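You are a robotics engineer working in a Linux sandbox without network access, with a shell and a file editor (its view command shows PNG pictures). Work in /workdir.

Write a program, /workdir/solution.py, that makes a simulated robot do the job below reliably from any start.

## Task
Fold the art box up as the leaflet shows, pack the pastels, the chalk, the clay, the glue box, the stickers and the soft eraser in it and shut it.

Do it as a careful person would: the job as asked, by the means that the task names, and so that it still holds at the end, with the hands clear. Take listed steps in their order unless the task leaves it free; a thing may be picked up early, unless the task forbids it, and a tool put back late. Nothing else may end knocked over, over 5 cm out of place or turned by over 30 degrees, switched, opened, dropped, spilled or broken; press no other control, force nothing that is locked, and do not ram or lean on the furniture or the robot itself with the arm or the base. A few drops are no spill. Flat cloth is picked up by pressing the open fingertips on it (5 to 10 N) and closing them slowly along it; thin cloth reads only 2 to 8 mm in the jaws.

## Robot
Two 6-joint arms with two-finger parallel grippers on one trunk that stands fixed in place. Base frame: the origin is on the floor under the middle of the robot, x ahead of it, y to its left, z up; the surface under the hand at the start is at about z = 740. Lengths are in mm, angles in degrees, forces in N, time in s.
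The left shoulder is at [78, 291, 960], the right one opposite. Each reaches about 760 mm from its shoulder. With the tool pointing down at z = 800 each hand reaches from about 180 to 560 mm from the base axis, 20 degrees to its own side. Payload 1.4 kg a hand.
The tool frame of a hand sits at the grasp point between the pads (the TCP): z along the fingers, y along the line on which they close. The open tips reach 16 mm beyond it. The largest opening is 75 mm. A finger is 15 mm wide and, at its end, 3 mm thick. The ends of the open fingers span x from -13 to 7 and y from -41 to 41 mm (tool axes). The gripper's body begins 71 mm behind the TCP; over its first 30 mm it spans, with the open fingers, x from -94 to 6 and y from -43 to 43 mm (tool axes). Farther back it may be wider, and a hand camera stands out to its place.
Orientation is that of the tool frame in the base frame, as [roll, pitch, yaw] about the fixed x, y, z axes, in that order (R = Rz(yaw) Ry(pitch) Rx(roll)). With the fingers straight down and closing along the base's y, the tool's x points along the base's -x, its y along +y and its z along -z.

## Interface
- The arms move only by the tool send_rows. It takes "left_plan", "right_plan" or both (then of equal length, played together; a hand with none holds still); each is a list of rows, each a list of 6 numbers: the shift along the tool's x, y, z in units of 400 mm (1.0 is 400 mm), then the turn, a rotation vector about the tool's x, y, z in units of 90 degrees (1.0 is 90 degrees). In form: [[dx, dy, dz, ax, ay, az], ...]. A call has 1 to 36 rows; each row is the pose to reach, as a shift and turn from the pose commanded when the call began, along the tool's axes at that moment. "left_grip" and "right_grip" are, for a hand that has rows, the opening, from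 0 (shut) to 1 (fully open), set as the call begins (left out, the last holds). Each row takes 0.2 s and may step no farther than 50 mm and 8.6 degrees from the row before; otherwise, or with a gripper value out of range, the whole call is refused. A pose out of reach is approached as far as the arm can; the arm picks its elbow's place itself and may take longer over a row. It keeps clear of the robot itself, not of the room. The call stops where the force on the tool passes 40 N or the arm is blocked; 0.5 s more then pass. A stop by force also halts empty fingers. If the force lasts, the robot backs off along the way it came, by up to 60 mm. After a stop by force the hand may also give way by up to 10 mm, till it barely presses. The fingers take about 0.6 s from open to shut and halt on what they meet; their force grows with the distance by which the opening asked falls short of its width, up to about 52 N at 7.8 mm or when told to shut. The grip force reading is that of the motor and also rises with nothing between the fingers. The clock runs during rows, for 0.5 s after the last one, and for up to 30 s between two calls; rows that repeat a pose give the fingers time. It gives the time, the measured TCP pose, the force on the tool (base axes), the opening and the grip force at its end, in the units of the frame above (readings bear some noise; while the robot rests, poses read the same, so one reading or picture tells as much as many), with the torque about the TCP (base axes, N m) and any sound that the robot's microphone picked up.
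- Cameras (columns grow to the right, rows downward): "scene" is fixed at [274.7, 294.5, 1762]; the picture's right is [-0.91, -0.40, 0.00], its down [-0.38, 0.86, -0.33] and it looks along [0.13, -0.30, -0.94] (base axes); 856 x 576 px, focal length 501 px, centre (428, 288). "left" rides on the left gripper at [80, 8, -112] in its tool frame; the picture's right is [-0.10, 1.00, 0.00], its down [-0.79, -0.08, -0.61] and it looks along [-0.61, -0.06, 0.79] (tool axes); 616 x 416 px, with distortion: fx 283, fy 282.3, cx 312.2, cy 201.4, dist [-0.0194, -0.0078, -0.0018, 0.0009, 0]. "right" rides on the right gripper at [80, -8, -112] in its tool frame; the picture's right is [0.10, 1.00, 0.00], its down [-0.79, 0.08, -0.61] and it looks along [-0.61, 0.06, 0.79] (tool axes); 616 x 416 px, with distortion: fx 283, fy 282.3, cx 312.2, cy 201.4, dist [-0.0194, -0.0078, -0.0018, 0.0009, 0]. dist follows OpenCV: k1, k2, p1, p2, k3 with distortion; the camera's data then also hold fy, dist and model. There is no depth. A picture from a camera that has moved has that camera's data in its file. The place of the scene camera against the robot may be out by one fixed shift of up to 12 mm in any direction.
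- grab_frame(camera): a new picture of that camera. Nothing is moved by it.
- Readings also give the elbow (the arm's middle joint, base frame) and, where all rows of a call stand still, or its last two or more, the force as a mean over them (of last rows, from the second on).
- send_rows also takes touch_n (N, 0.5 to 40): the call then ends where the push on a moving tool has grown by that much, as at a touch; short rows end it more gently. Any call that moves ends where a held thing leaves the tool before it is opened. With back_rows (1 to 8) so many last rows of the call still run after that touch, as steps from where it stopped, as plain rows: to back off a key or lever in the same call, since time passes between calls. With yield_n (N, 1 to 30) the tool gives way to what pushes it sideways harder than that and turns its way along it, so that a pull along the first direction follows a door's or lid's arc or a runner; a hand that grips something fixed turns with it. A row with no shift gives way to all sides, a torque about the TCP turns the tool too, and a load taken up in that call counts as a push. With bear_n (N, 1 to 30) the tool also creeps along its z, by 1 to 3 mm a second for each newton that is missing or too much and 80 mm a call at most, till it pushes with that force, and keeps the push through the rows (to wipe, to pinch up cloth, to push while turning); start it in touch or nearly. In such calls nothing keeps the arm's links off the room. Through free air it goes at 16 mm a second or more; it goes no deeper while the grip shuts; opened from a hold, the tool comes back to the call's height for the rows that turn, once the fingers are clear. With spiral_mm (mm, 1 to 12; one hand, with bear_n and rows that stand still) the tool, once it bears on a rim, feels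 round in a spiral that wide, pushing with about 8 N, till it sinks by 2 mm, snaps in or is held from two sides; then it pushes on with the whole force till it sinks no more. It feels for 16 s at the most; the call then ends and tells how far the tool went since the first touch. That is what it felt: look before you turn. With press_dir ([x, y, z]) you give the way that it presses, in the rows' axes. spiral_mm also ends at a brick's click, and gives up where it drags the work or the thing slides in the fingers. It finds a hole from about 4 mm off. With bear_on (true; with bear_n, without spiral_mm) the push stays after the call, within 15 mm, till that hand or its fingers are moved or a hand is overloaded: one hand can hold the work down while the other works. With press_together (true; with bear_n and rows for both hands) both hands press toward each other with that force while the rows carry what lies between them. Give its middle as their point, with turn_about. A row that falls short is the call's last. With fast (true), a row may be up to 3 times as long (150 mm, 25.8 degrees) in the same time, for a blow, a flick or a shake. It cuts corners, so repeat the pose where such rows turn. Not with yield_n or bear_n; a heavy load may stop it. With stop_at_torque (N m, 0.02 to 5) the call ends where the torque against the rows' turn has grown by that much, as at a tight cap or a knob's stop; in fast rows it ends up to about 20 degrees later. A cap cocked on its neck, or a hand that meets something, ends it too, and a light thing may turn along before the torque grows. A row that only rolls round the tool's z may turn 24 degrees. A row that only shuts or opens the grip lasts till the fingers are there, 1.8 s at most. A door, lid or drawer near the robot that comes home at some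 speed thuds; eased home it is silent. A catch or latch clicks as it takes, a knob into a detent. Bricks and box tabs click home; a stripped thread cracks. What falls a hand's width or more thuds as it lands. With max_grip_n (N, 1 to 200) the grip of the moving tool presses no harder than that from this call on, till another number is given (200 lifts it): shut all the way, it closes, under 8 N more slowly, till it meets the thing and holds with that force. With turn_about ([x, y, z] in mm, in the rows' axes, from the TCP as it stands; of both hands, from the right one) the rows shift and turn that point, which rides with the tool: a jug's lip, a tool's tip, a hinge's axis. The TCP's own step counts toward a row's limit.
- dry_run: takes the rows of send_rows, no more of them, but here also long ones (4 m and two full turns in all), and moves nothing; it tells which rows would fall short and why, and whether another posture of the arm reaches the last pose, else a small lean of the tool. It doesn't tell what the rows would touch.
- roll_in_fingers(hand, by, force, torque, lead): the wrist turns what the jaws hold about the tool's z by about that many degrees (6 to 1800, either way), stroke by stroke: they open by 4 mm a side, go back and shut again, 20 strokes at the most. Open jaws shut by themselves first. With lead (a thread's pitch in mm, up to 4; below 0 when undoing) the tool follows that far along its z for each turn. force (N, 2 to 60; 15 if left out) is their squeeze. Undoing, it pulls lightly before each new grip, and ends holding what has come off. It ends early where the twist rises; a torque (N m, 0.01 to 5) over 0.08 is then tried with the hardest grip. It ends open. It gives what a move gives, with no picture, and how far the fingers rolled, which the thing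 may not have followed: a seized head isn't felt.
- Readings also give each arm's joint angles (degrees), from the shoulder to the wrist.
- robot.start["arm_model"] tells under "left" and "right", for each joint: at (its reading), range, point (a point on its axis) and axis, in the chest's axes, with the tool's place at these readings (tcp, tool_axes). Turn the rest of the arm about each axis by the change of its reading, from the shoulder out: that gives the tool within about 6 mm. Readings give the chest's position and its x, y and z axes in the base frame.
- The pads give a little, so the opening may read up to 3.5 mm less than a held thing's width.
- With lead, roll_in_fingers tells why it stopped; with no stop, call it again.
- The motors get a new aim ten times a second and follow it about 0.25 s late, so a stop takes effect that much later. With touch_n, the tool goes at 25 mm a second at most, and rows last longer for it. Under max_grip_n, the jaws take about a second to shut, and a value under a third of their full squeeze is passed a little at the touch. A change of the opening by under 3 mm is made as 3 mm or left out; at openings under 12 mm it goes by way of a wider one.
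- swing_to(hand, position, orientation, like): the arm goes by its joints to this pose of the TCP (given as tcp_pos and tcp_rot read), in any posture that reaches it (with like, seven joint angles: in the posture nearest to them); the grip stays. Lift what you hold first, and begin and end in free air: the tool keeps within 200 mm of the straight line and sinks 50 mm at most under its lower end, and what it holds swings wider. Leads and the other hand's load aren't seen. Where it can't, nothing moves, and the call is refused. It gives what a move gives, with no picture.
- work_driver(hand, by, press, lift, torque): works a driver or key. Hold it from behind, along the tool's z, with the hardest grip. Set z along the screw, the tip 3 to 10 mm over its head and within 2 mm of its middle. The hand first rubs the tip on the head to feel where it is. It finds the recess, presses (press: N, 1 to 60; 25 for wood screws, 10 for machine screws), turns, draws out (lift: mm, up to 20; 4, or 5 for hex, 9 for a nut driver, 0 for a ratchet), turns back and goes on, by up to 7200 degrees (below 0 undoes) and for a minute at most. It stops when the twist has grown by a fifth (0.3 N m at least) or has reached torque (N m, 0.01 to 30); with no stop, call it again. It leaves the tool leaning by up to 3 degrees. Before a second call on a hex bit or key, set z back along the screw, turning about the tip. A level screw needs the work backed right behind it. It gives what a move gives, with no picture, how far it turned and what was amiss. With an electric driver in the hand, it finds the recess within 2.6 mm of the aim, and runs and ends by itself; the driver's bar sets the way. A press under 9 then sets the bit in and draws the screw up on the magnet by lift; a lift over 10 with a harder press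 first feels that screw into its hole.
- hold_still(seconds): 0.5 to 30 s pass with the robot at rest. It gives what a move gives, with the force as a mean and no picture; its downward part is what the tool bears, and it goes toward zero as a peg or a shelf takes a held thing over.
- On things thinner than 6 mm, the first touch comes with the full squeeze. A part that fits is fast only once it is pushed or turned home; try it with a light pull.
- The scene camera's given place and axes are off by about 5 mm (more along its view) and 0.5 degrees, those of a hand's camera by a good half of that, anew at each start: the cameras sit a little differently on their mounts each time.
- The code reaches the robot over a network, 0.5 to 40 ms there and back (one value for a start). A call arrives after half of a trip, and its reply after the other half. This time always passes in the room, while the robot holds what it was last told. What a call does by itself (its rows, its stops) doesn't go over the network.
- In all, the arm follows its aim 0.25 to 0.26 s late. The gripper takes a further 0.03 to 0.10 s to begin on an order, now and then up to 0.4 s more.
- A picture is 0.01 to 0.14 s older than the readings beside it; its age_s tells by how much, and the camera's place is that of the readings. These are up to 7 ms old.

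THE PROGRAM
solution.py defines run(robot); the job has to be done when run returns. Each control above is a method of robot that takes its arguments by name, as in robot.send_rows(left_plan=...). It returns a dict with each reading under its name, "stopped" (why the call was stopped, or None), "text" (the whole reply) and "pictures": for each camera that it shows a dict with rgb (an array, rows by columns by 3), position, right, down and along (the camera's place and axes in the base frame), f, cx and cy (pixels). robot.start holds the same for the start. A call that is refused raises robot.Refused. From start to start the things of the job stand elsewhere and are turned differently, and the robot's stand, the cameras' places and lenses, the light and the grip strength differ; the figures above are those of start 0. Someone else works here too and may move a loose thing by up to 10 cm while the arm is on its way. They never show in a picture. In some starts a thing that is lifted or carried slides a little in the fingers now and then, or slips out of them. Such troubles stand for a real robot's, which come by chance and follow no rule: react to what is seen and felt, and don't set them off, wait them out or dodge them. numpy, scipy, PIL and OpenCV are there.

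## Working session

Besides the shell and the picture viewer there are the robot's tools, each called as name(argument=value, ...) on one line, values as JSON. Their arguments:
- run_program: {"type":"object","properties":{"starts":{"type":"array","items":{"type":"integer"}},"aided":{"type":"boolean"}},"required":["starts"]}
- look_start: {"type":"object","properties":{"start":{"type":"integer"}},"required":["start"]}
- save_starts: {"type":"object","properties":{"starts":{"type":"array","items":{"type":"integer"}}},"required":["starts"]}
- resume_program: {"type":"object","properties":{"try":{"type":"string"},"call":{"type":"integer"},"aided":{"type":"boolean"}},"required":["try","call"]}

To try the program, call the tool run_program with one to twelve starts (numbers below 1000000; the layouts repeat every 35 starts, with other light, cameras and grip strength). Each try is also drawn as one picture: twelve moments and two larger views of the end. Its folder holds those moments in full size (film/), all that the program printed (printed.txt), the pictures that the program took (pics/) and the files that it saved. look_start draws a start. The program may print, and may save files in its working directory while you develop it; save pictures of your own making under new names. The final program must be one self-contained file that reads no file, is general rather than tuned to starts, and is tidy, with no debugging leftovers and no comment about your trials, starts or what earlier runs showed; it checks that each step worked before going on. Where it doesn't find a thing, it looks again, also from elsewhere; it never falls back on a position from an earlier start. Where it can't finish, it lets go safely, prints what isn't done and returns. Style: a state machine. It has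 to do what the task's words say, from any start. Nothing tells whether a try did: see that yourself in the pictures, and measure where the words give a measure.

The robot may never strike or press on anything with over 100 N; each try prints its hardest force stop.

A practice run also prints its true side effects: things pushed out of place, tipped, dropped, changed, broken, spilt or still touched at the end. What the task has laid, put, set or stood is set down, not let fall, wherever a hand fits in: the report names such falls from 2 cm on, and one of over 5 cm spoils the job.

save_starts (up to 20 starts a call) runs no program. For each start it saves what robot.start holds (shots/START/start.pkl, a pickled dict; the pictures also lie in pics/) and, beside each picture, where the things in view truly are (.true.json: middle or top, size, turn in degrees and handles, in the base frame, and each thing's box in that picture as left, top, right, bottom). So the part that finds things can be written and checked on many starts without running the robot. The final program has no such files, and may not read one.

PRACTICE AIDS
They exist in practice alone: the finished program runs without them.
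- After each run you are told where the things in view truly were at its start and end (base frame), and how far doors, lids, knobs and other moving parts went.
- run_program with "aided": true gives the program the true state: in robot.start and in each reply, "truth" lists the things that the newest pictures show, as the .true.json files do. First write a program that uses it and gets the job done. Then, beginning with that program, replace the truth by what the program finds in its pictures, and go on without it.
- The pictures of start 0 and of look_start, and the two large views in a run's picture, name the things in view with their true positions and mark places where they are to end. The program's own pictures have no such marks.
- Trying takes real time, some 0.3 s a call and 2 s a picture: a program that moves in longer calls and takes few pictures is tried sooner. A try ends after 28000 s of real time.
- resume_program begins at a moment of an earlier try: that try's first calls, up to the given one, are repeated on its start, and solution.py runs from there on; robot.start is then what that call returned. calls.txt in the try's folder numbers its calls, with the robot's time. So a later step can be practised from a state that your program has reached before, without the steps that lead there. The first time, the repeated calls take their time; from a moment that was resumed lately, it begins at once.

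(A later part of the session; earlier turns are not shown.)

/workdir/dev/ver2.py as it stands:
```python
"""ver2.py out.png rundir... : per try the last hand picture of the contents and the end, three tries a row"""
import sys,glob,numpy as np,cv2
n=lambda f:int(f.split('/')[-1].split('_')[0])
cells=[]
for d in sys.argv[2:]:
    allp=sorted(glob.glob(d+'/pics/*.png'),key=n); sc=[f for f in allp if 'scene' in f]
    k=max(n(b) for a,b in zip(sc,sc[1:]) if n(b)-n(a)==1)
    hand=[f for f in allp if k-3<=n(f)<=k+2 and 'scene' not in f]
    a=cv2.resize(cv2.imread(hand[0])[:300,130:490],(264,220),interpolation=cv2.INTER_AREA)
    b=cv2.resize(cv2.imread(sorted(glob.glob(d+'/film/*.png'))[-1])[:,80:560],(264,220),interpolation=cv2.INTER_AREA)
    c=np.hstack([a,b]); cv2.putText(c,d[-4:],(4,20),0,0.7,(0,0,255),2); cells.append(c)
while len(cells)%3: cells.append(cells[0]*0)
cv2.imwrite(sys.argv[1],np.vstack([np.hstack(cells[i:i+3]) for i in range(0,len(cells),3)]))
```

View /tmp/w.png

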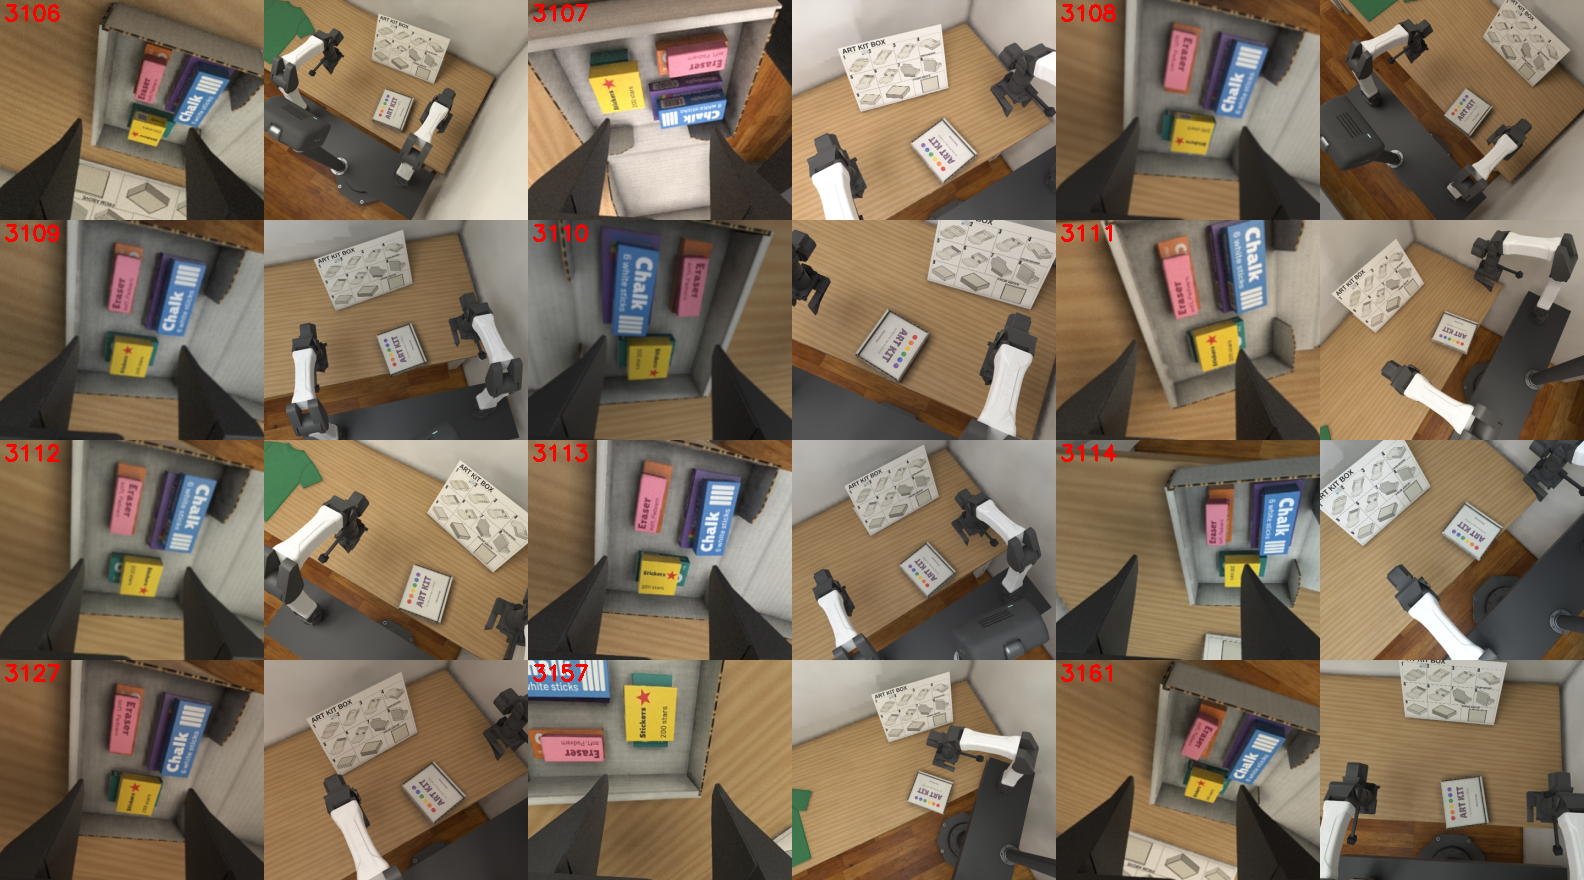

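run_program(starts=[3150,3151,3152,3153,3154,3155,3156,3158,3159,3160,3128])

```text
start 3150: the program ran to its end; ended at 926 s after 529 calls; force stops 0; side effects: none; picture: runs/124_start3150/film.png
truly, at the start (base frame, mm): art box middle [523.0, -47.0, 741.0], turned -22.0 degrees; pastels middle [557.0, 374.0, 748.0], turned -116.0 degrees; art box inside top [524.0, -46.0, 743.0], turned -22.0 degrees; chalk middle [407.0, 266.0, 750.0], turned -54.0 degrees; clay middle [367.0, 392.0, 749.0], turned 12.0 degrees; glue box middle [397.0, -404.0, 750.0], turned 89.0 degrees; stickers middle [399.0, -304.0, 750.0], turned -73.0 degrees; soft eraser middle [659.0, -300.0, 748.0], turned -97.0 degrees; art box left front ear middle [363.0, -105.0, 741.0], turned to -0.0 degrees (shut 90.0, open 0.0); art box left back ear middle [446.0, 104.0, 741.0], turned to 0.0 degrees (shut 90.0, open 0.0); art box inner wall middle [460.0, -208.0, 741.0], turned to -0.0 degrees (shut 90.0, open 0.0); art box wall top middle [471.0, -180.0, 741.0], turned to -0.0 degrees (shut 90.0, open 0.0); art box left side middle [404.0, 0.0, 741.0], turned to 0.0 degrees (shut 90.0, open 0.0); art box front wall middle [482.0, -153.0, 741.0], turned to -0.0 degrees (shut 90.0, open 0.0); art box left lid wing middle [497.0, 205.0, 741.0], turned to 0.0 degrees (shut 90.0, open 0.0); art box back wall middle [565.0, 58.0, 741.0], turned to -0.0 degrees (shut 90.0, open 0.0)
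truly, at the end (base frame, mm): art box middle [401.0, -44.0, 741.0], turned 8.0 degrees; art box wall top middle [413.0, -126.0, 795.0], turned to 89.8 degrees (shut 90.0, open 0.0); art box front wall middle [414.0, -130.0, 768.0], turned to 89.5 degrees (shut 90.0, open 0.0); art box inner wall middle [413.0, -123.0, 768.0], turned to 89.4 degrees (shut 90.0, open 0.0); art box lid flap middle [412.0, -118.0, 770.0], turned to 86.7 degrees (shut 90.0, open 0.0); art box left side middle [301.0, -58.0, 768.0], turned to 89.7 degrees (shut 90.0, open 0.0); art box left lid wing middle [304.0, -54.0, 773.0], turned to 88.1 degrees (shut 90.0, open 0.0); art box lid middle [400.0, -37.0, 793.0], turned to 93.1 degrees (shut 90.0, open 0.0); art box back wall middle [389.0, 43.0, 768.0], turned to 87.7 degrees (shut 90.0, open 0.0); art box right lid wing middle [496.0, -26.0, 773.0], turned to 91.3 degrees (shut 90.0, open 0.0); art box right side middle [502.0, -29.0, 768.0], turned to 89.7 degrees (shut 90.0, open 0.0)
truly, parts that move: art box left front ear turns from 90 (shut) to 0 (open) degrees: -0 at the start, -77.3 to 143.2 on the way, 89.6 at the end; art box left back ear turns from 90 (shut) to 0 (open) degrees: 0 at the start, -77.3 to 172 on the way, 89.6 at the end; art box inner wall turns from 90 (shut) to 0 (open) degrees: -0 at the start, -0 to 120 on the way, 89.4 at the end; art box wall top turns from 90 (shut) to 0 (open) degrees: -0 at the start, -0 to 97.5 on the way, 89.8 at the end; art box left side turns from 90 (shut) to 0 (open) degrees: 0 at the start, -0.1 to 160.9 on the way, 89.7 at the end; art box front wall turns from 90 (shut) to 0 (open) degrees: -0 at the start, -0.1 to 90.5 on the way, 89.5 at the end; art box left lid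 wing turns from 90 (shut) to 0 (open) degrees: 0 at the start, 0 to 150 on the way, 88.1 at the end; art box back wall turns from 90 (shut) to 0 (open) degrees: -0 at the start, -2 to 90.5 on the way, 87.7 at the end
plan_work: an arm was stopped in row 5 (left hand): the held thing left the tool; the commanded pose is now the measured one
The box is folded up, packed and shut.

start 3151: the program ran to its end; ended at 886 s after 472 calls; force stops 0; side effects: none; picture: runs/124_start3151/film.png
truly, at the start (base frame, mm): art box middle [451.0, -93.0, 741.0], turned -18.0 degrees; pastels middle [402.0, 380.0, 748.0], turned -176.0 degrees; art box inside top [452.0, -92.0, 743.0], turned -18.0 degrees; chalk middle [520.0, 353.0, 750.0], turned -43.0 degrees; clay middle [404.0, 477.0, 749.0], turned 125.0 degrees; glue box middle [311.0, -371.0, 750.0], turned -176.0 degrees; stickers middle [406.0, -365.0, 750.0], turned 68.0 degrees; soft eraser middle [561.0, -368.0, 748.0], turned -144.0 degrees; art box wall top middle [406.0, -229.0, 741.0], turned to -0.0 degrees (shut 90.0, open 0.0); art box left front ear middle [294.0, -160.0, 741.0], turned to -0.0 degrees (shut 90.0, open 0.0); art box front wall middle [416.0, -201.0, 741.0], turned to -0.0 degrees (shut 90.0, open 0.0); art box inner wall middle [397.0, -257.0, 741.0], turned to -0.0 degrees (shut 90.0, open 0.0); art box left side middle [329.0, -53.0, 741.0], turned to 0.0 degrees (shut 90.0, open 0.0); art box left back ear middle [365.0, 54.0, 741.0], turned to 0.0 degrees (shut 90.0, open 0.0); art box left lid wing middle [410.0, 157.0, 741.0], turned to 0.0 degrees (shut 90.0, open 0.0); art box right front ear middle [537.0, -240.0, 741.0], turned to -0.0 degrees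 (shut 90.0, open 0.0)
truly, at the end (base frame, mm): art box middle [374.0, -44.0, 741.0], turned 9.0 degrees; art box wall top middle [387.0, -126.0, 795.0], turned to 88.6 degrees (shut 90.0, open 0.0); art box front wall middle [388.0, -130.0, 768.0], turned to 89.5 degrees (shut 90.0, open 0.0); art box inner wall middle [387.0, -122.0, 769.0], turned to 90.6 degrees (shut 90.0, open 0.0); art box lid flap middle [386.0, -118.0, 772.0], turned to 87.3 degrees (shut 90.0, open 0.0); art box left lid wing middle [277.0, -56.0, 774.0], turned to 88.1 degrees (shut 90.0, open 0.0); art box left side middle [274.0, -60.0, 768.0], turned to 89.7 degrees (shut 90.0, open 0.0); art box lid middle [373.0, -37.0, 794.0], turned to 92.4 degrees (shut 90.0, open 0.0); art box back wall middle [360.0, 43.0, 768.0], turned to 87.6 degrees (shut 90.0, open 0.0); art box right side middle [475.0, -28.0, 768.0], turned to 89.7 degrees (shut 90.0, open 0.0)
truly, parts that move: art box wall top turns from 90 (shut) to 0 (open) degrees: -0 at the start, -0 to 97.3 on the way, 88.6 at the end; art box left front ear turns from 90 (shut) to 0 (open) degrees: -0 at the start, -76.4 to 145.2 on the way, 89.6 at the end; art box front wall turns from 90 (shut) to 0 (open) degrees: -0 at the start, -0 to 90.5 on the way, 89.5 at the end; art box inner wall turns from 90 (shut) to 0 (open) degrees: -0 at the start, -0 to 120.3 on the way, 90.6 at the end; art box left side turns from 90 (shut) to 0 (open) degrees: 0 at the start, 0 to 160.6 on the way, 89.7 at the end; art box left back ear turns from 90 (shut) to 0 (open) degrees: 0 at the start, -76.4 to 172 on the way, 89.5 at the end; art box left lid wing turns from 90 (shut) to 0 (open) degrees: 0 at the start, 0 to 149.8 on the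 way, 88.1 at the end; art box right front ear turns from 90 (shut) to 0 (open) degrees: -0 at the start, -46.2 to 145.6 on the way, 89.6 at the end
The box is folded up, packed and shut.

start 3152: the program ran to its end; ended at 1034 s after 603 calls; force stops 0; side effects: none; picture: runs/124_start3152/film.png
truly, at the start (base frame, mm): art box middle [399.0, -88.0, 741.0], turned 6.0 degrees; pastels middle [450.0, 363.0, 748.0], turned -93.0 degrees; art box inside top [399.0, -86.0, 743.0], turned 6.0 degrees; chalk middle [532.0, 271.0, 750.0], turned -74.0 degrees; clay middle [630.0, 369.0, 749.0], turned -69.0 degrees; glue box middle [565.0, -395.0, 750.0], turned -17.0 degrees; stickers middle [347.0, -390.0, 750.0], turned 85.0 degrees; soft eraser middle [431.0, -406.0, 748.0], turned -134.0 degrees; art box front wall middle [411.0, -200.0, 741.0], turned to -0.0 degrees (shut 90.0, open 0.0); art box left front ear middle [284.0, -214.0, 741.0], turned to -0.0 degrees (shut 90.0, open 0.0); art box wall top middle [415.0, -230.0, 741.0], turned to -0.0 degrees (shut 90.0, open 0.0); art box inner wall middle [418.0, -259.0, 741.0], turned to -0.0 degrees (shut 90.0, open 0.0); art box left side middle [272.0, -102.0, 741.0], turned to 0.0 degrees (shut 90.0, open 0.0); art box right front ear middle [539.0, -186.0, 741.0], turned to -0.0 degrees (shut 90.0, open 0.0); art box right side middle [526.0, -74.0, 741.0], turned to 0.0 degrees (shut 90.0, open 0.0); art box back wall middle [387.0, 25.0, 741.0], turned to -0.0 degrees (shut 90.0, open 0.0)
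truly, at the end (base frame, mm): art box middle [373.0, -41.0, 741.0], turned 9.0 degrees; art box inside top [373.0, -39.0, 743.0], turned 9.0 degrees; art box wall top middle [387.0, -123.0, 795.0], turned to 86.8 degrees (shut 90.0, open 0.0); art box front wall middle [387.0, -127.0, 768.0], turned to 89.5 degrees (shut 90.0, open 0.0); art box inner wall middle [386.0, -120.0, 769.0], turned to 92.4 degrees (shut 90.0, open 0.0); art box lid flap middle [385.0, -115.0, 768.0], turned to 85.9 degrees (shut 90.0, open 0.0); art box left side middle [273.0, -58.0, 768.0], turned to 89.7 degrees (shut 90.0, open 0.0); art box left lid wing middle [276.0, -53.0, 771.0], turned to 88.1 degrees (shut 90.0, open 0.0); art box lid middle [372.0, -34.0, 792.0], turned to 93.9 degrees (shut 90.0, open 0.0); art box back wall middle [359.0, 45.0, 768.0], turned to 87.7 degrees (shut 90.0, open 0.0); art box right lid wing middle [468.0, -21.0, 771.0], turned to 91.3 degrees (shut 90.0, open 0.0); art box right side middle [473.0, -24.0, 768.0], turned to 89.7 degrees (shut 90.0, open 0.0)
truly, parts that move: art box front wall turns from 90 (shut) to 0 (open) degrees: -0 at the start, -0 to 90.5 on the way, 89.5 at the end; art box left front ear turns from 90 (shut) to 0 (open) degrees: -0 at the start, -77.8 to 144.6 on the way, 89.6 at the end; art box wall top turns from 90 (shut) to 0 (open) degrees: -0 at the start, -0 to 97.3 on the way, 86.8 at the end; art box inner wall turns from 90 (shut) to 0 (open) degrees: -0 at the start, -0 to 120.2 on the way, 92.4 at the end; art box left side turns from 90 (shut) to 0 (open) degrees: 0 at the start, 0 to 161 on the way, 89.7 at the end; art box right front ear turns from 90 (shut) to 0 (open) degrees: -0 at the start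, -70.8 to 145.7 on the way, 89.6 at the end; art box right side turns from 90 (shut) to 0 (open) degrees: 0 at the start, 0 to 159.9 on the way, 89.7 at the end; art box back wall turns from 90 (shut) to 0 (open) degrees: -0 at the start, -2 to 90.5 on the way, 87.7 at the end
pack: there is no free way for the left arm
pack: there is no free way for the left arm
pack: there is no free way for the left arm
pack: an arm was stopped in row 7 (right hand): the held thing left the tool; the commanded pose is now the measured one
The box is folded up, packed and shut.

start 3153: the program ran to its end; ended at 963 s after 518 calls; force stops 0; side effects: none; picture: runs/124_start3153/film.png
truly, at the start (base frame, mm): art box middle [386.0, -65.0, 741.0], turned 33.0 degrees; pastels middle [287.0, 365.0, 748.0], turned -161.0 degrees; art box inside top [385.0, -63.0, 743.0], turned 33.0 degrees; chalk middle [549.0, 138.0, 750.0], turned 64.0 degrees; clay middle [525.0, 376.0, 749.0], turned 152.0 degrees; glue box middle [523.0, -315.0, 750.0], turned -30.0 degrees; stickers middle [295.0, -345.0, 750.0], turned -108.0 degrees; soft eraser middle [560.0, -407.0, 748.0], turned -45.0 degrees; art box left side middle [278.0, -134.0, 741.0], turned to 0.0 degrees (shut 90.0, open 0.0); art box left front ear middle [340.0, -229.0, 741.0], turned to -0.0 degrees (shut 90.0, open 0.0); art box left back ear middle [218.0, -40.0, 741.0], turned to 0.0 degrees (shut 90.0, open 0.0); art box front wall middle [448.0, -160.0, 741.0], turned to -0.0 degrees (shut 90.0, open 0.0); art box wall top middle [464.0, -185.0, 741.0], turned to -0.0 degrees (shut 90.0, open 0.0); art box inner wall middle [480.0, -210.0, 741.0], turned to -0.0 degrees (shut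 90.0, open 0.0); art box back wall middle [325.0, 30.0, 741.0], turned to -0.0 degrees (shut 90.0, open 0.0); art box right lid wing middle [363.0, 188.0, 741.0], turned to 0.0 degrees (shut 90.0, open 0.0)
truly, at the end (base frame, mm): art box wall top middle [385.0, -126.0, 795.0], turned to 85.7 degrees (shut 90.0, open 0.0); art box front wall middle [386.0, -129.0, 768.0], turned to 89.5 degrees (shut 90.0, open 0.0); art box inner wall middle [384.0, -122.0, 769.0], turned to 93.5 degrees (shut 90.0, open 0.0); art box lid flap middle [384.0, -118.0, 766.0], turned to 85.4 degrees (shut 90.0, open 0.0); art box left side middle [271.0, -61.0, 768.0], turned to 89.7 degrees (shut 90.0, open 0.0); art box left lid wing middle [274.0, -56.0, 771.0], turned to 88.1 degrees (shut 90.0, open 0.0); art box lid middle [370.0, -37.0, 791.0], turned to 94.4 degrees (shut 90.0, open 0.0); art box back wall middle [356.0, 43.0, 768.0], turned to 87.7 degrees (shut 90.0, open 0.0); art box right lid wing middle [467.0, -23.0, 771.0], turned to 88.1 degrees (shut 90.0, open 0.0); art box right side middle [471.0, -26.0, 768.0], turned to 89.7 degrees (shut 90.0, open 0.0)
truly, parts that move: art box left side turns from 90 (shut) to 0 (open) degrees: 0 at the start, 0 to 161.2 on the way, 89.7 at the end; art box left front ear turns from 90 (shut) to 0 (open) degrees: -0 at the start, -78.2 to 145.1 on the way, 89.6 at the end; art box left back ear turns from 90 (shut) to 0 (open) degrees: 0 at the start, -78.2 to 172 on the way, 89.5 at the end; art box front wall turns from 90 (shut) to 0 (open) degrees: -0 at the start, -0 to 90.5 on the way, 89.5 at the end; art box wall top turns from 90 (shut) to 0 (open) degrees: -0 at the start, -0 to 92.6 on the way, 85.7 at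 the end; art box inner wall turns from 90 (shut) to 0 (open) degrees: -0 at the start, -0 to 120.7 on the way, 93.5 at the end; art box back wall turns from 90 (shut) to 0 (open) degrees: -0 at the start, -2.1 to 90.5 on the way, 87.7 at the end; art box right lid wing turns from 90 (shut) to 0 (open) degrees: 0 at the start, -0.8 to 149.6 on the way, 88.1 at the end
The box is folded up, packed and shut.

start 3154: the program ran to its end; ended at 1232 s after 695 calls; force stops 0; side effects: none; picture: runs/124_start3154/film.png
truly, at the start (base frame, mm): art box middle [420.0, -366.0, 741.0], turned -38.0 degrees; pastels middle [653.0, 64.0, 748.0], turned 143.0 degrees; art box inside top [421.0, -365.0, 743.0], turned -38.0 degrees; chalk middle [702.0, -84.0, 750.0], turned 128.0 degrees; clay middle [505.0, 8.0, 749.0], turned -29.0 degrees; glue box middle [88.0, -512.0, 750.0], turned -110.0 degrees; stickers middle [216.0, -611.0, 750.0], turned -5.0 degrees; soft eraser middle [337.0, -622.0, 748.0], turned -35.0 degrees; art box inner wall middle [315.0, -503.0, 741.0], turned to -0.0 degrees (shut 90.0, open 0.0); art box wall top middle [333.0, -480.0, 741.0], turned to -0.0 degrees (shut 90.0, open 0.0); art box left front ear middle [250.0, -377.0, 741.0], turned to -0.0 degrees (shut 90.0, open 0.0); art box front wall middle [351.0, -456.0, 741.0], turned to -0.0 degrees (shut 90.0, open 0.0); art box right front ear middle [453.0, -534.0, 741.0], turned to -0.0 degrees (shut 90.0, open 0.0); art box left side middle [319.0, -288.0, 741.0], turned to 0.0 degrees (shut 90.0, open 0.0); art box right side middle [522.0, -445.0, 741.0], turned to 0.0 degrees (shut 90.0, open 0.0)
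truly, at the end (base frame, mm): art box middle [424.0, -142.0, 741.0], turned 9.0 degrees; art box wall top middle [437.0, -224.0, 795.0], turned to 89.6 degrees (shut 90.0, open 0.0); art box lid flap middle [436.0, -216.0, 773.0], turned to 87.4 degrees (shut 90.0, open 0.0); art box front wall middle [438.0, -228.0, 768.0], turned to 89.5 degrees (shut 90.0, open 0.0); art box inner wall middle [437.0, -221.0, 768.0], turned to 89.7 degrees (shut 90.0, open 0.0); art box left lid wing middle [328.0, -153.0, 774.0], turned to 91.1 degrees (shut 90.0, open 0.0); art box left side middle [324.0, -158.0, 768.0], turned to 89.7 degrees (shut 90.0, open 0.0); art box lid middle [423.0, -135.0, 795.0], turned to 92.3 degrees (shut 90.0, open 0.0); art box back wall middle [411.0, -55.0, 768.0], turned to 87.6 degrees (shut 90.0, open 0.0); art box right side middle [525.0, -126.0, 768.0], turned to 89.7 degrees (shut 90.0, open 0.0); art kit leaflet middle [743.0, -412.0, 873.0], turned -131.0 degrees
truly, parts that move: art box inner wall turns from 90 (shut) to 0 (open) degrees: -0 at the start, -0 to 120 on the way, 89.7 at the end; art box wall top turns from 90 (shut) to 0 (open) degrees: -0 at the start, -0 to 97.9 on the way, 89.6 at the end; art box left front ear turns from 90 (shut) to 0 (open) degrees: -0 at the start, -78.1 to 145 on the way, 89.8 at the end; art box front wall turns from 90 (shut) to 0 (open) degrees: -0 at the start, -0 to 90.5 on the way, 89.5 at the end; art box right front ear turns from 90 (shut) to 0 (open) degrees: -0 at the start, -74.2 to 146.3 on the way, 89.6 at the end; art box left side turns from 90 (shut) to 0 (open) degrees: 0 at the start, 0 to 161.1 on the way, 89.7 at the end; art box right side turns from 90 (shut) to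 0 (open) degrees: 0 at the start, 0 to 160.3 on the way, 89.7 at the end; art box left lid wing turns from 90 (shut) to 0 (open) degrees: 0 at the start, -0.2 to 154.9 on the way, 91.1 at the end
plan_work: an arm was stopped in row 5 (right hand): the held thing left the tool; the commanded pose is now the measured one
pack: an arm was stopped in row 2 (right hand): the held thing left the tool; the commanded pose is now the measured one
The box is folded up, packed and shut.

start 3155: the program ran to its end; ended at 956 s after 514 calls; force stops 0; side effects: none; picture: runs/124_start3155/film.png
truly, at the start (base frame, mm): art box middle [386.0, -16.0, 741.0], turned 12.0 degrees; pastels middle [308.0, 534.0, 748.0], turned 38.0 degrees; art box inside top [386.0, -14.0, 743.0], turned 12.0 degrees; chalk middle [392.0, 419.0, 750.0], turned -82.0 degrees; clay middle [587.0, 338.0, 749.0], turned -77.0 degrees; glue box middle [357.0, -349.0, 750.0], turned 40.0 degrees; stickers middle [542.0, -322.0, 750.0], turned -97.0 degrees; soft eraser middle [304.0, -258.0, 748.0], turned -74.0 degrees; art box left front ear middle [285.0, -153.0, 741.0], turned to -0.0 degrees (shut 90.0, open 0.0); art box left side middle [261.0, -43.0, 741.0], turned to 0.0 degrees (shut 90.0, open 0.0); art box front wall middle [411.0, -126.0, 741.0], turned to -0.0 degrees (shut 90.0, open 0.0); art box wall top middle [417.0, -155.0, 741.0], turned to -0.0 degrees (shut 90.0, open 0.0); art box inner wall middle [423.0, -184.0, 741.0], turned to -0.0 degrees (shut 90.0, open 0.0); art box left back ear middle [237.0, 67.0, 741.0], turned to 0.0 degrees (shut 90.0, open 0.0); art box back wall middle [362.0, 95.0, 741.0], turned to -0.0 degrees (shut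 90.0, open 0.0); art box right front ear middle [535.0, -98.0, 741.0], turned to -0.0 degrees (shut 90.0, open 0.0)
truly, at the end (base frame, mm): art box inside top [372.0, -35.0, 743.0], turned 9.0 degrees; art box wall top middle [386.0, -119.0, 795.0], turned to 90.4 degrees (shut 90.0, open 0.0); art box front wall middle [387.0, -122.0, 768.0], turned to 89.5 degrees (shut 90.0, open 0.0); art box inner wall middle [386.0, -115.0, 768.0], turned to 88.8 degrees (shut 90.0, open 0.0); art box lid flap middle [385.0, -111.0, 766.0], turned to 85.2 degrees (shut 90.0, open 0.0); art box back wall middle [358.0, 50.0, 768.0], turned to 87.7 degrees (shut 90.0, open 0.0); art box left side middle [273.0, -53.0, 768.0], turned to 90.1 degrees (shut 90.0, open 0.0); art box left lid wing middle [276.0, -48.0, 770.0], turned to 88.1 degrees (shut 90.0, open 0.0); art box lid middle [372.0, -30.0, 791.0], turned to 94.6 degrees (shut 90.0, open 0.0); art box right lid wing middle [468.0, -16.0, 770.0], turned to 88.1 degrees (shut 90.0, open 0.0); art box right side middle [473.0, -20.0, 768.0], turned to 89.7 degrees (shut 90.0, open 0.0)
truly, parts that move: art box left front ear turns from 90 (shut) to 0 (open) degrees: -0 at the start, -78.2 to 144.7 on the way, 89.6 at the end; art box left side turns from 90 (shut) to 0 (open) degrees: 0 at the start, 0 to 161.1 on the way, 90.1 at the end; art box front wall turns from 90 (shut) to 0 (open) degrees: -0 at the start, -0 to 90.5 on the way, 89.5 at the end; art box wall top turns from 90 (shut) to 0 (open) degrees: -0 at the start, -0 to 97.1 on the way, 90.4 at the end; art box inner wall turns from 90 (shut) to 0 (open) degrees: -0 at the start, -0 to 119.9 on the way, 88.8 at the end; art box left back ear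 turns from 90 (shut) to 0 (open) degrees: 0 at the start, -78.1 to 172 on the way, 89.5 at the end; art box back wall turns from 90 (shut) to 0 (open) degrees: -0 at the start, -0.4 to 90.5 on the way, 87.7 at the end; art box right front ear turns from 90 (shut) to 0 (open) degrees: -0 at the start, -72.1 to 145.3 on the way, 89.6 at the end
The box is folded up, packed and shut.

start 3156: the program ran to its end; ended at 1004 s after 598 calls; force stops 0; side effects: none; picture: runs/124_start3156/film.png
truly, at the start (base frame, mm): art box middle [364.0, -77.0, 741.0], turned -25.0 degrees; pastels middle [409.0, 345.0, 748.0], turned 141.0 degrees; art box inside top [365.0, -75.0, 743.0], turned -25.0 degrees; chalk middle [275.0, 279.0, 750.0], turned 171.0 degrees; clay middle [665.0, 237.0, 749.0], turned -148.0 degrees; glue box middle [327.0, -342.0, 750.0], turned -31.0 degrees; stickers middle [458.0, -423.0, 750.0], turned 173.0 degrees; soft eraser middle [491.0, -295.0, 748.0], turned -179.0 degrees; art box wall top middle [304.0, -207.0, 741.0], turned to -0.0 degrees (shut 90.0, open 0.0); art box inner wall middle [291.0, -233.0, 741.0], turned to -0.0 degrees (shut 90.0, open 0.0); art box front wall middle [316.0, -180.0, 741.0], turned to -0.0 degrees (shut 90.0, open 0.0); art box right front ear middle [433.0, -233.0, 741.0], turned to -0.0 degrees (shut 90.0, open 0.0); art box left back ear middle [295.0, 79.0, 741.0], turned to 0.0 degrees (shut 90.0, open 0.0); art box left lid wing middle [352.0, 177.0, 741.0], turned to 0.0 degrees (shut 90.0, open 0.0); art box right side middle [480.0, -131.0, 741.0], turned to 0.0 degrees (shut 90.0, open 0.0); art box back wall middle [412.0, 26.0, 741.0], turned to -0.0 degrees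 (shut 90.0, open 0.0)
truly, at the end (base frame, mm): art box middle [376.0, -43.0, 741.0], turned 9.0 degrees; art box inside top [376.0, -42.0, 743.0], turned 9.0 degrees; art box wall top middle [389.0, -126.0, 795.0], turned to 89.0 degrees (shut 90.0, open 0.0); art box front wall middle [390.0, -129.0, 768.0], turned to 89.5 degrees (shut 90.0, open 0.0); art box inner wall middle [389.0, -122.0, 769.0], turned to 90.2 degrees (shut 90.0, open 0.0); art box lid flap middle [388.0, -118.0, 768.0], turned to 86.0 degrees (shut 90.0, open 0.0); art box left side middle [276.0, -60.0, 768.0], turned to 89.7 degrees (shut 90.0, open 0.0); art box left lid wing middle [279.0, -55.0, 772.0], turned to 88.2 degrees (shut 90.0, open 0.0); art box lid middle [375.0, -37.0, 792.0], turned to 93.8 degrees (shut 90.0, open 0.0); art box back wall middle [362.0, 43.0, 768.0], turned to 87.7 degrees (shut 90.0, open 0.0); art box right lid wing middle [471.0, -24.0, 772.0], turned to 91.3 degrees (shut 90.0, open 0.0); art box right side middle [476.0, -27.0, 768.0], turned to 89.7 degrees (shut 90.0, open 0.0)
truly, parts that move: art box wall top turns from 90 (shut) to 0 (open) degrees: -0 at the start, -0 to 97.5 on the way, 89 at the end; art box inner wall turns from 90 (shut) to 0 (open) degrees: -0 at the start, -0 to 118.9 on the way, 90.2 at the end; art box front wall turns from 90 (shut) to 0 (open) degrees: -0 at the start, -0 to 90.5 on the way, 89.5 at the end; art box right front ear turns from 90 (shut) to 0 (open) degrees: -0 at the start, -74.9 to 146 on the way, 89.6 at the end; art box left back ear turns from 90 (shut) to 0 (open) degrees: 0 at the start, -77.2 to 172 on the way, 89.7 at the end; art box left lid wing turns from 90 (shut) to 0 (open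) degrees: 0 at the start, 0 to 150.1 on the way, 88.2 at the end; art box right side turns from 90 (shut) to 0 (open) degrees: 0 at the start, 0 to 160.5 on the way, 89.7 at the end; art box back wall turns from 90 (shut) to 0 (open) degrees: -0 at the start, -2.1 to 90.5 on the way, 87.7 at the end
plan_work: an arm was stopped in row 7 (left hand): the held thing left the tool; the commanded pose is now the measured one
pack: an arm was stopped in row 5 (left hand): the held thing left the tool; the commanded pose is now the measured one
pack: an arm was stopped in row 22 (right hand): the held thing left the tool; the commanded pose is now the measured one
The box is folded up, packed and shut.

start 3158: the program ran to its end; ended at 1014 s after 581 calls; force stops 0; side effects: none; picture: runs/124_start3158/film.png
truly, at the start (base frame, mm): art box middle [410.0, -90.0, 741.0], turned 152.0 degrees; pastels middle [650.0, 228.0, 748.0], turned -2.0 degrees; art box inside top [409.0, -92.0, 743.0], turned 152.0 degrees; chalk middle [373.0, 310.0, 750.0], turned -175.0 degrees; clay middle [471.0, 400.0, 749.0], turned -46.0 degrees; glue box middle [653.0, -434.0, 750.0], turned -18.0 degrees; stickers middle [511.0, -399.0, 750.0], turned -99.0 degrees; soft eraser middle [573.0, -313.0, 748.0], turned -29.0 degrees; art box lid flap middle [258.0, -377.0, 741.0], turned to 0.0 degrees (shut 90.0, open 0.0); art box lid middle [306.0, -286.0, 741.0], turned to 0.0 degrees (shut 90.0, open 0.0); art box left lid wing middle [408.0, -344.0, 741.0], turned to 0.0 degrees (shut 90.0, open 0.0); art box right lid wing middle [201.0, -234.0, 741.0], turned to 0.0 degrees (shut 90.0, open 0.0); art box back wall middle [357.0, -190.0, 741.0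], turned to -0.0 degrees (shut 90.0, open 0.0); art box left back ear middle [470.0, -250.0, 741.0], turned to 0.0 degrees (shut 90.0, open 0.0); art box right front ear middle [349.0, 69.0, 741.0], turned to -0.0 degrees (shut 90.0, open 0.0); art box right back ear middle [244.0, -130.0, 741.0], turned to 0.0 degrees (shut 90.0, open 0.0)
truly, at the end (base frame, mm): art box middle [374.0, 39.0, 741.0], turned 171.0 degrees; art box wall top middle [388.0, 122.0, 795.0], turned to 89.0 degrees (shut 90.0, open 0.0); art box front wall middle [389.0, 125.0, 768.0], turned to 89.5 degrees (shut 90.0, open 0.0); art box inner wall middle [387.0, 118.0, 769.0], turned to 90.2 degrees (shut 90.0, open 0.0); art box right side middle [274.0, 56.0, 768.0], turned to 89.9 degrees (shut 90.0, open 0.0); art box right lid wing middle [278.0, 51.0, 772.0], turned to 91.1 degrees (shut 90.0, open 0.0); art box lid middle [373.0, 33.0, 792.0], turned to 93.7 degrees (shut 90.0, open 0.0); art box back wall middle [360.0, -47.0, 768.0], turned to 87.7 degrees (shut 90.0, open 0.0); art box right back ear middle [290.0, -31.0, 768.0], turned to 89.5 degrees (shut 90.0, open 0.0); art box left lid wing middle [469.0, 20.0, 772.0], turned to 91.1 degrees (shut 90.0, open 0.0); art box left side middle [475.0, 23.0, 768.0], turned to 89.7 degrees (shut 90.0, open 0.0)
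truly, parts that move: art box lid flap turns from 90 (shut) to 0 (open) degrees: 0 at the start, -0.5 to 148.6 on the way, 86.1 at the end; art box lid turns from 90 (shut) to 0 (open) degrees: 0 at the start, -0.9 to 94.5 on the way, 93.7 at the end; art box left lid wing turns from 90 (shut) to 0 (open) degrees: 0 at the start, -0.3 to 155.1 on the way, 91.1 at the end; art box right lid wing turns from 90 (shut) to 0 (open) degrees: 0 at the start, 0 to 155 on the way, 91.1 at the end; art box back wall turns from 90 (shut) to 0 (open) degrees: -0 at the start, -2.1 to 90.5 on the way, 87.7 at the end; art box left back ear turns from 90 (shut) to 0 (open) degrees: 0 at the start, -75.8 to 172 on the way, 90.5 at the end; art box right front ear turns from 90 (shut) to 0 (open) degrees: -0 at the start, -78.6 to 144.8 on the way, 89.6 at the end; art box right back ear turns from 90 (shut) to 0 (open) degrees: 0 at the start, -78.5 to 172 on the way, 89.5 at the end
The box is folded up, packed and shut.

start 3159: the program ran to its end; ended at 900 s after 489 calls; force stops 0; side effects: none; picture: runs/124_start3159/film.png
truly, at the start (base frame, mm): art box middle [484.0, -66.0, 741.0], turned -27.0 degrees; pastels middle [411.0, 366.0, 748.0], turned -98.0 degrees; art box inside top [485.0, -64.0, 743.0], turned -27.0 degrees; chalk middle [622.0, 353.0, 750.0], turned -157.0 degrees; clay middle [399.0, 245.0, 749.0], turned -18.0 degrees; glue box middle [431.0, -383.0, 750.0], turned 58.0 degrees; stickers middle [698.0, -311.0, 750.0], turned -88.0 degrees; soft eraser middle [597.0, -404.0, 748.0], turned 5.0 degrees; art box left front ear middle [319.0, -109.0, 741.0], turned to -0.0 degrees (shut 90.0, open 0.0); art box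 left side middle [370.0, -8.0, 741.0], turned to 0.0 degrees (shut 90.0, open 0.0); art box front wall middle [434.0, -167.0, 741.0], turned to -0.0 degrees (shut 90.0, open 0.0); art box wall top middle [420.0, -194.0, 741.0], turned to -0.0 degrees (shut 90.0, open 0.0); art box inner wall middle [407.0, -220.0, 741.0], turned to -0.0 degrees (shut 90.0, open 0.0); art box left back ear middle [420.0, 92.0, 741.0], turned to 0.0 degrees (shut 90.0, open 0.0); art box right front ear middle [548.0, -224.0, 741.0], turned to -0.0 degrees (shut 90.0, open 0.0); art box back wall middle [535.0, 36.0, 741.0], turned to -0.0 degrees (shut 90.0, open 0.0)
truly, at the end (base frame, mm): art box inside top [398.0, -35.0, 743.0], turned 10.0 degrees; art box wall top middle [413.0, -119.0, 795.0], turned to 90.3 degrees (shut 90.0, open 0.0); art box front wall middle [413.0, -123.0, 768.0], turned to 89.5 degrees (shut 90.0, open 0.0); art box inner wall middle [412.0, -116.0, 768.0], turned to 89.0 degrees (shut 90.0, open 0.0); art box lid flap middle [411.0, -111.0, 766.0], turned to 85.3 degrees (shut 90.0, open 0.0); art box left side middle [299.0, -54.0, 768.0], turned to 89.7 degrees (shut 90.0, open 0.0); art box left lid wing middle [302.0, -49.0, 771.0], turned to 88.1 degrees (shut 90.0, open 0.0); art box back wall middle [384.0, 49.0, 768.0], turned to 87.7 degrees (shut 90.0, open 0.0); art box lid middle [397.0, -30.0, 791.0], turned to 94.5 degrees (shut 90.0, open 0.0); art box right lid wing middle [494.0, -16.0, 771.0], turned to 88.1 degrees (shut 90.0, open 0.0); art box right side middle [499.0, -20.0, 768.0], turned to 89.7 degrees (shut 90.0, open 0.0)
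truly, parts that move: art box left front ear turns from 90 (shut) to 0 (open) degrees: -0 at the start, -77.5 to 145.1 on the way, 89.6 at the end; art box left side turns from 90 (shut) to 0 (open) degrees: 0 at the start, 0 to 160.9 on the way, 89.7 at the end; art box front wall turns from 90 (shut) to 0 (open) degrees: -0 at the start, -0 to 90.5 on the way, 89.5 at the end; art box wall top turns from 90 (shut) to 0 (open) degrees: -0 at the start, -0 to 97.4 on the way, 90.3 at the end; art box inner wall turns from 90 (shut) to 0 (open) degrees: -0 at the start, -0 to 120.4 on the way, 89 at the end; art box left back ear turns from 90 (shut) to 0 (open) degrees: 0 at the start, -77.4 to 172 on the way, 89.5 at the end; art box right front ear turns from 90 (shut) to 0 (open) degrees: -0 at the start, -73.7 to 145.6 on the way, 89.6 at the end; art box back wall turns from 90 (shut) to 0 (open) degrees: -0 at the start, -2.1 to 90.5 on the way, 87.7 at the end
The box is folded up, packed and shut.

start 3160: the program ran to its end; ended at 949 s after 521 calls; force stops 0; side effects: none; picture: runs/124_start3160/film.png
truly, at the start (base frame, mm): art box middle [413.0, -158.0, 741.0], turned 36.0 degrees; pastels middle [297.0, 263.0, 748.0], turned 66.0 degrees; art box inside top [412.0, -157.0, 743.0], turned 36.0 degrees; chalk middle [615.0, 295.0, 750.0], turned -178.0 degrees; clay middle [410.0, 275.0, 749.0], turned -19.0 degrees; glue box middle [354.0, -446.0, 750.0], turned -178.0 degrees; stickers middle [443.0, -480.0, 750.0], turned -166.0 degrees; soft eraser middle [526.0, -393.0, 748.0], turned 113.0 degrees; art box lid middle [281.0, 20.0, 741.0], turned to -0.0 degrees (shut 90.0, open 0.0); art box lid flap middle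 [220.0, 104.0, 741.0], turned to 0.0 degrees (shut 90.0, open 0.0); art box right lid wing middle [374.0, 93.0, 741.0], turned to 0.0 degrees (shut 90.0, open 0.0); art box left lid wing middle [185.0, -47.0, 741.0], turned to 0.0 degrees (shut 90.0, open 0.0); art box back wall middle [345.0, -67.0, 741.0], turned to -0.0 degrees (shut 90.0, open 0.0); art box right back ear middle [449.0, 8.0, 741.0], turned to 0.0 degrees (shut 90.0, open 0.0); art box left back ear middle [243.0, -143.0, 741.0], turned to 0.0 degrees (shut 90.0, open 0.0); art box left front ear middle [376.0, -325.0, 741.0], turned to -0.0 degrees (shut 90.0, open 0.0)
truly, at the end (base frame, mm): art box wall top middle [387.0, -124.0, 795.0], turned to 84.2 degrees (shut 90.0, open 0.0); art box front wall middle [387.0, -127.0, 768.0], turned to 89.5 degrees (shut 90.0, open 0.0); art box inner wall middle [386.0, -120.0, 769.0], turned to 95.0 degrees (shut 90.0, open 0.0); art box lid flap middle [385.0, -116.0, 767.0], turned to 85.6 degrees (shut 90.0, open 0.0); art box left side middle [271.0, -61.0, 768.0], turned to 89.9 degrees (shut 90.0, open 0.0); art box left lid wing middle [275.0, -56.0, 771.0], turned to 91.1 degrees (shut 90.0, open 0.0); art box back wall middle [354.0, 44.0, 768.0], turned to 87.7 degrees (shut 90.0, open 0.0); art box lid middle [370.0, -35.0, 792.0], turned to 94.2 degrees (shut 90.0, open 0.0); art box right lid wing middle [466.0, -19.0, 771.0], turned to 88.2 degrees (shut 90.0, open 0.0); art box right side middle [471.0, -23.0, 768.0], turned to 89.7 degrees (shut 90.0, open 0.0); art kit leaflet middle [736.0, -196.0, 873.0], turned -82.0 degrees
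truly, parts that move: art box lid turns from 90 (shut) to 0 (open) degrees: -0 at the start, -0.9 to 94.6 on the way, 94.2 at the end; art box lid flap turns from 90 (shut) to 0 (open) degrees: 0 at the start, 0 to 149 on the way, 85.6 at the end; art box right lid wing turns from 90 (shut) to 0 (open) degrees: 0 at the start, -0.2 to 150 on the way, 88.2 at the end; art box left lid wing turns from 90 (shut) to 0 (open) degrees: 0 at the start, 0 to 155.3 on the way, 91.1 at the end; art box back wall turns from 90 (shut) to 0 (open) degrees: -0 at the start, -2.1 to 90.5 on the way, 87.7 at the end; art box right back ear turns from 90 (shut) to 0 (open) degrees: 0 at the start, -74.8 to 172 on the way, 91.6 at the end; art box left back ear turns from 90 (shut) to 0 (open) degrees: 0 at the start, -77.3 to 172 on the way, 89.9 at the end; art box left front ear turns from 90 (shut) to 0 (open) degrees: -0 at the start, -77.3 to 145.3 on the way, 89.6 at the end
The box is folded up, packed and shut.

start 3128: the program ran to its end; ended at 904 s after 491 calls; force stops 0; side effects: none; picture: runs/124_start3128/film.png
truly, at the start (base frame, mm): art box middle [450.0, -109.0, 741.0], turned 6.0 degrees; pastels middle [441.0, 440.0, 748.0], turned -10.0 degrees; art box inside top [450.0, -108.0, 743.0], turned 6.0 degrees; chalk middle [491.0, 299.0, 750.0], turned 139.0 degrees; clay middle [621.0, 215.0, 749.0], turned -49.0 degrees; glue box middle [431.0, -386.0, 750.0], turned 53.0 degrees; stickers middle [711.0, -451.0, 750.0], turned 41.0 degrees; soft eraser middle [645.0, -360.0, 748.0], turned 78.0 degrees; art box left front ear middle [334.0, -234.0, 741.0], turned to -0.0 degrees (shut 90.0, open 0.0); art box left side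 middle [322.0, -122.0, 741.0], turned to 0.0 degrees (shut 90.0, open 0.0); art box front wall middle [461.0, -222.0, 741.0], turned to -0.0 degrees (shut 90.0, open 0.0); art box wall top middle [464.0, -252.0, 741.0], turned to -0.0 degrees (shut 90.0, open 0.0); art box inner wall middle [467.0, -281.0, 741.0], turned to -0.0 degrees (shut 90.0, open 0.0); art box left back ear middle [312.0, -10.0, 741.0], turned to 0.0 degrees (shut 90.0, open 0.0); art box back wall middle [439.0, 3.0, 741.0], turned to -0.0 degrees (shut 90.0, open 0.0); art box right front ear middle [588.0, -209.0, 741.0], turned to -0.0 degrees (shut 90.0, open 0.0)
truly, at the end (base frame, mm): art box middle [376.0, -35.0, 741.0], turned 9.0 degrees; art box wall top middle [389.0, -118.0, 795.0], turned to 89.2 degrees (shut 90.0, open 0.0); art box front wall middle [390.0, -121.0, 768.0], turned to 89.5 degrees (shut 90.0, open 0.0); art box inner wall middle [389.0, -114.0, 769.0], turned to 90.0 degrees (shut 90.0, open 0.0); art box lid flap middle [388.0, -110.0, 767.0], turned to 85.8 degrees (shut 90.0, open 0.0); art box back wall middle [363.0, 51.0, 768.0], turned to 87.7 degrees (shut 90.0, open 0.0); art box left side middle [276.0, -51.0, 768.0], turned to 89.7 degrees (shut 90.0, open 0.0); art box left lid wing middle [279.0, -46.0, 771.0], turned to 88.1 degrees (shut 90.0, open 0.0); art box lid middle [375.0, -28.0, 792.0], turned to 94.0 degrees (shut 90.0, open 0.0); art box right side middle [477.0, -19.0, 768.0], turned to 89.7 degrees (shut 90.0, open 0.0)
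truly, parts that move: art box left front ear turns from 90 (shut) to 0 (open) degrees: -0 at the start, -77.7 to 144.9 on the way, 89.6 at the end; art box left side turns from 90 (shut) to 0 (open) degrees: 0 at the start, -0.6 to 161 on the way, 89.7 at the end; art box front wall turns from 90 (shut) to 0 (open) degrees: -0 at the start, -0 to 90.5 on the way, 89.5 at the end; art box wall top turns from 90 (shut) to 0 (open) degrees: -0 at the start, -0 to 97.8 on the way, 89.2 at the end; art box inner wall turns from 90 (shut) to 0 (open) degrees: -0 at the start, -0 to 120.3 on the way, 90 at the end; art box left back ear turns from 90 (shut) to 0 (open) degrees: 0 at the start, -77.6 to 172 on the way, 89.7 at the end; art box back wall turns from 90 (shut) to 0 (open) degrees: -0 at the start, -2.1 to 90.5 on the way, 87.7 at the end; art box right front ear turns from 90 (shut) to 0 (open) degrees: -0 at the start, -45.1 to 145.6 on the way, 89.6 at the end
The box is folded up, packed and shut.
```

```bash
cd /workdir; python3 dev/ver2.py /tmp/w.png runs/124_start*; python3 dev/leaf2.py runs/124_start*; cat dev/leaf2.py | head -20
echo ---; for d in runs/12[234]_start*; do grep -v "^The box is folded" $d/printed.txt | sed "s|^|${d##*start} |" | cut -c1-110; done
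echo ---; grep -l "^The box is folded up, packed and shut" runs/12[234]_start*/printed.txt | wc -l; grep -h "left the tool" runs/12[234]_start*/printed.txt | wc -l; grep -l "left the tool" runs/12[234]_start*/printed.txt | wc -l
echo ---; cmp solution.py runs/124_start3128/solution.py && echo unchanged; grep -nE "^(import|from) " solution.py; grep -nE "\bopen\(|pickle|\.load\(|imread|imwrite|truth|/workdir|/tmp|time\.sleep|TODO|debug" solution.py; grep -n "print(" solution.py; grep -niE "#.*\b(trial|start [0-9]|run [0-9]|layout|earlier|tried)\b" solution.py; head -24 solution.py
```

```text
11 tries; 0 moved

"""leaf2.py rundir... : how far the leaflet's features moved between the first and last film frame (mm, by the scene camera)"""
import sys,glob,json,cv2,numpy as np
sift=cv2.SIFT_create(); bf=cv2.BFMatcher()
def kp(im):
    im=cv2.resize(im,None,fx=2,fy=2,interpolation=cv2.INTER_CUBIC)
    h=cv2.cvtColor(cv2.blur(im,(15,15)),cv2.COLOR_BGR2HSV)
    return sift.detectAndCompute(cv2.cvtColor(im,cv2.COLOR_BGR2GRAY),((h[...,1]<60)&(h[...,2]>100)).astype(np.uint8))
res=[]
for d in sys.argv[1:]:
    f=sorted(glob.glob(d+'/film/*.png')); js=sorted(glob.glob(d+'/pics/*scene.json'))
    if len(f)<2 or not js: continue
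    c=json.load(open(js[0])); a,b=cv2.imread(f[0]),cv2.imread(f[-1])
    (ka,da),(kb,db)=kp(a),kp(b)
    ms=[m for m,k in bf.knnMatch(da,db,k=2) if m.distance<0.6*k.distance]
    if len(ms)<30: print(d,'few'); continue
    k=2*c['cy']/a.shape[0]
    def ground(p):
        p=(np.array(p)/2-[a.shape[1]/2,a.shape[0]/2])*k
        r=np.array(c['along'])+np.outer(p[:,0]/c['f'],c['right'])+np.outer(p[:,1]/c['f'],c['down'])
        return np.array(c['position'])+r*((860-c['position'][2])/r[:,2])[:,None]
---
3096 pack: an arm was stopped in row 6 (left hand): the held thing left the tool; the commanded pose is now th
3096 raise_lid: the flap is not in the jaws
3102 back_ears: a move fell short
3157 pack: an arm was stopped in row 20 (right hand): the held thing left the tool; the commanded pose is now 
3150 plan_work: an arm was stopped in row 5 (left hand): the held thing left the tool; the commanded pose is n
3152 pack: there is no free way for the left arm
3152 pack: there is no free way for the left arm
3152 pack: there is no free way for the left arm
3152 pack: an arm was stopped in row 7 (right hand): the held thing left the tool; the commanded pose is now t
3154 plan_work: an arm was stopped in row 5 (right hand): the held thing left the tool; the commanded pose is 
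3154 pack: an arm was stopped in row 2 (right hand): the held thing left the tool; the commanded pose is now t
3156 plan_work: an arm was stopped in row 7 (left hand): the held thing left the tool; the commanded pose is n
3156 pack: an arm was stopped in row 5 (left hand): the held thing left the tool; the commanded pose is now th
3156 pack: an arm was stopped in row 22 (right hand): the held thing left the tool; the commanded pose is now 
---
35
9
6
---
unchanged
5:import contextlib
6:import copy
7:import functools
8:import itertools
9:import math
10:import re
11:from collections import Counter, namedtuple
13:import cv2
14:import numpy as np
15:from scipy import ndimage, optimize
16:from scipy.spatial.transform import Rotation
799:def footprint(box, margin=0):
812:    inner, outer = (footprint(shape, margin)[tuple(slice(k - half, k + half + 1) for k in middle)]
848:        known = footprint(blank, 12)
1792:        wanted = (self.table.top() & ~footprint(self.box) & (TRUNK.room(points + [0, 0, 100], 0) > 0)
1894:        self.search(THINGS, views, ((), MORE_STATIONS), self.table.top() & ~footprint(self.box))
2507:            print(f'{state}: {trouble}')
2540:        print(f'Not done: {undone}.')
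2542:            print(f'Not packed: {", ".join(self.unpacked())}.')
3008:            print('The box is folded up, packed and shut.')
"""Folds the art box from its flat blank, packs six things in it and shuts it.

Lengths are in mm, angles in degrees and forces in N. A pose is a 4 x 4 matrix.
"""
import contextlib
import copy
import functools
import itertools
import math
import re
from collections import Counter, namedtuple

import cv2
import numpy as np
from scipy import ndimage, optimize
from scipy.spatial.transform import Rotation

# ---------------------------------------------------------------- geometry

DOWN = np.array([0.0, 0.0, -1.0])


def sin(angle):
    return np.sin(np.radians(angle))
```

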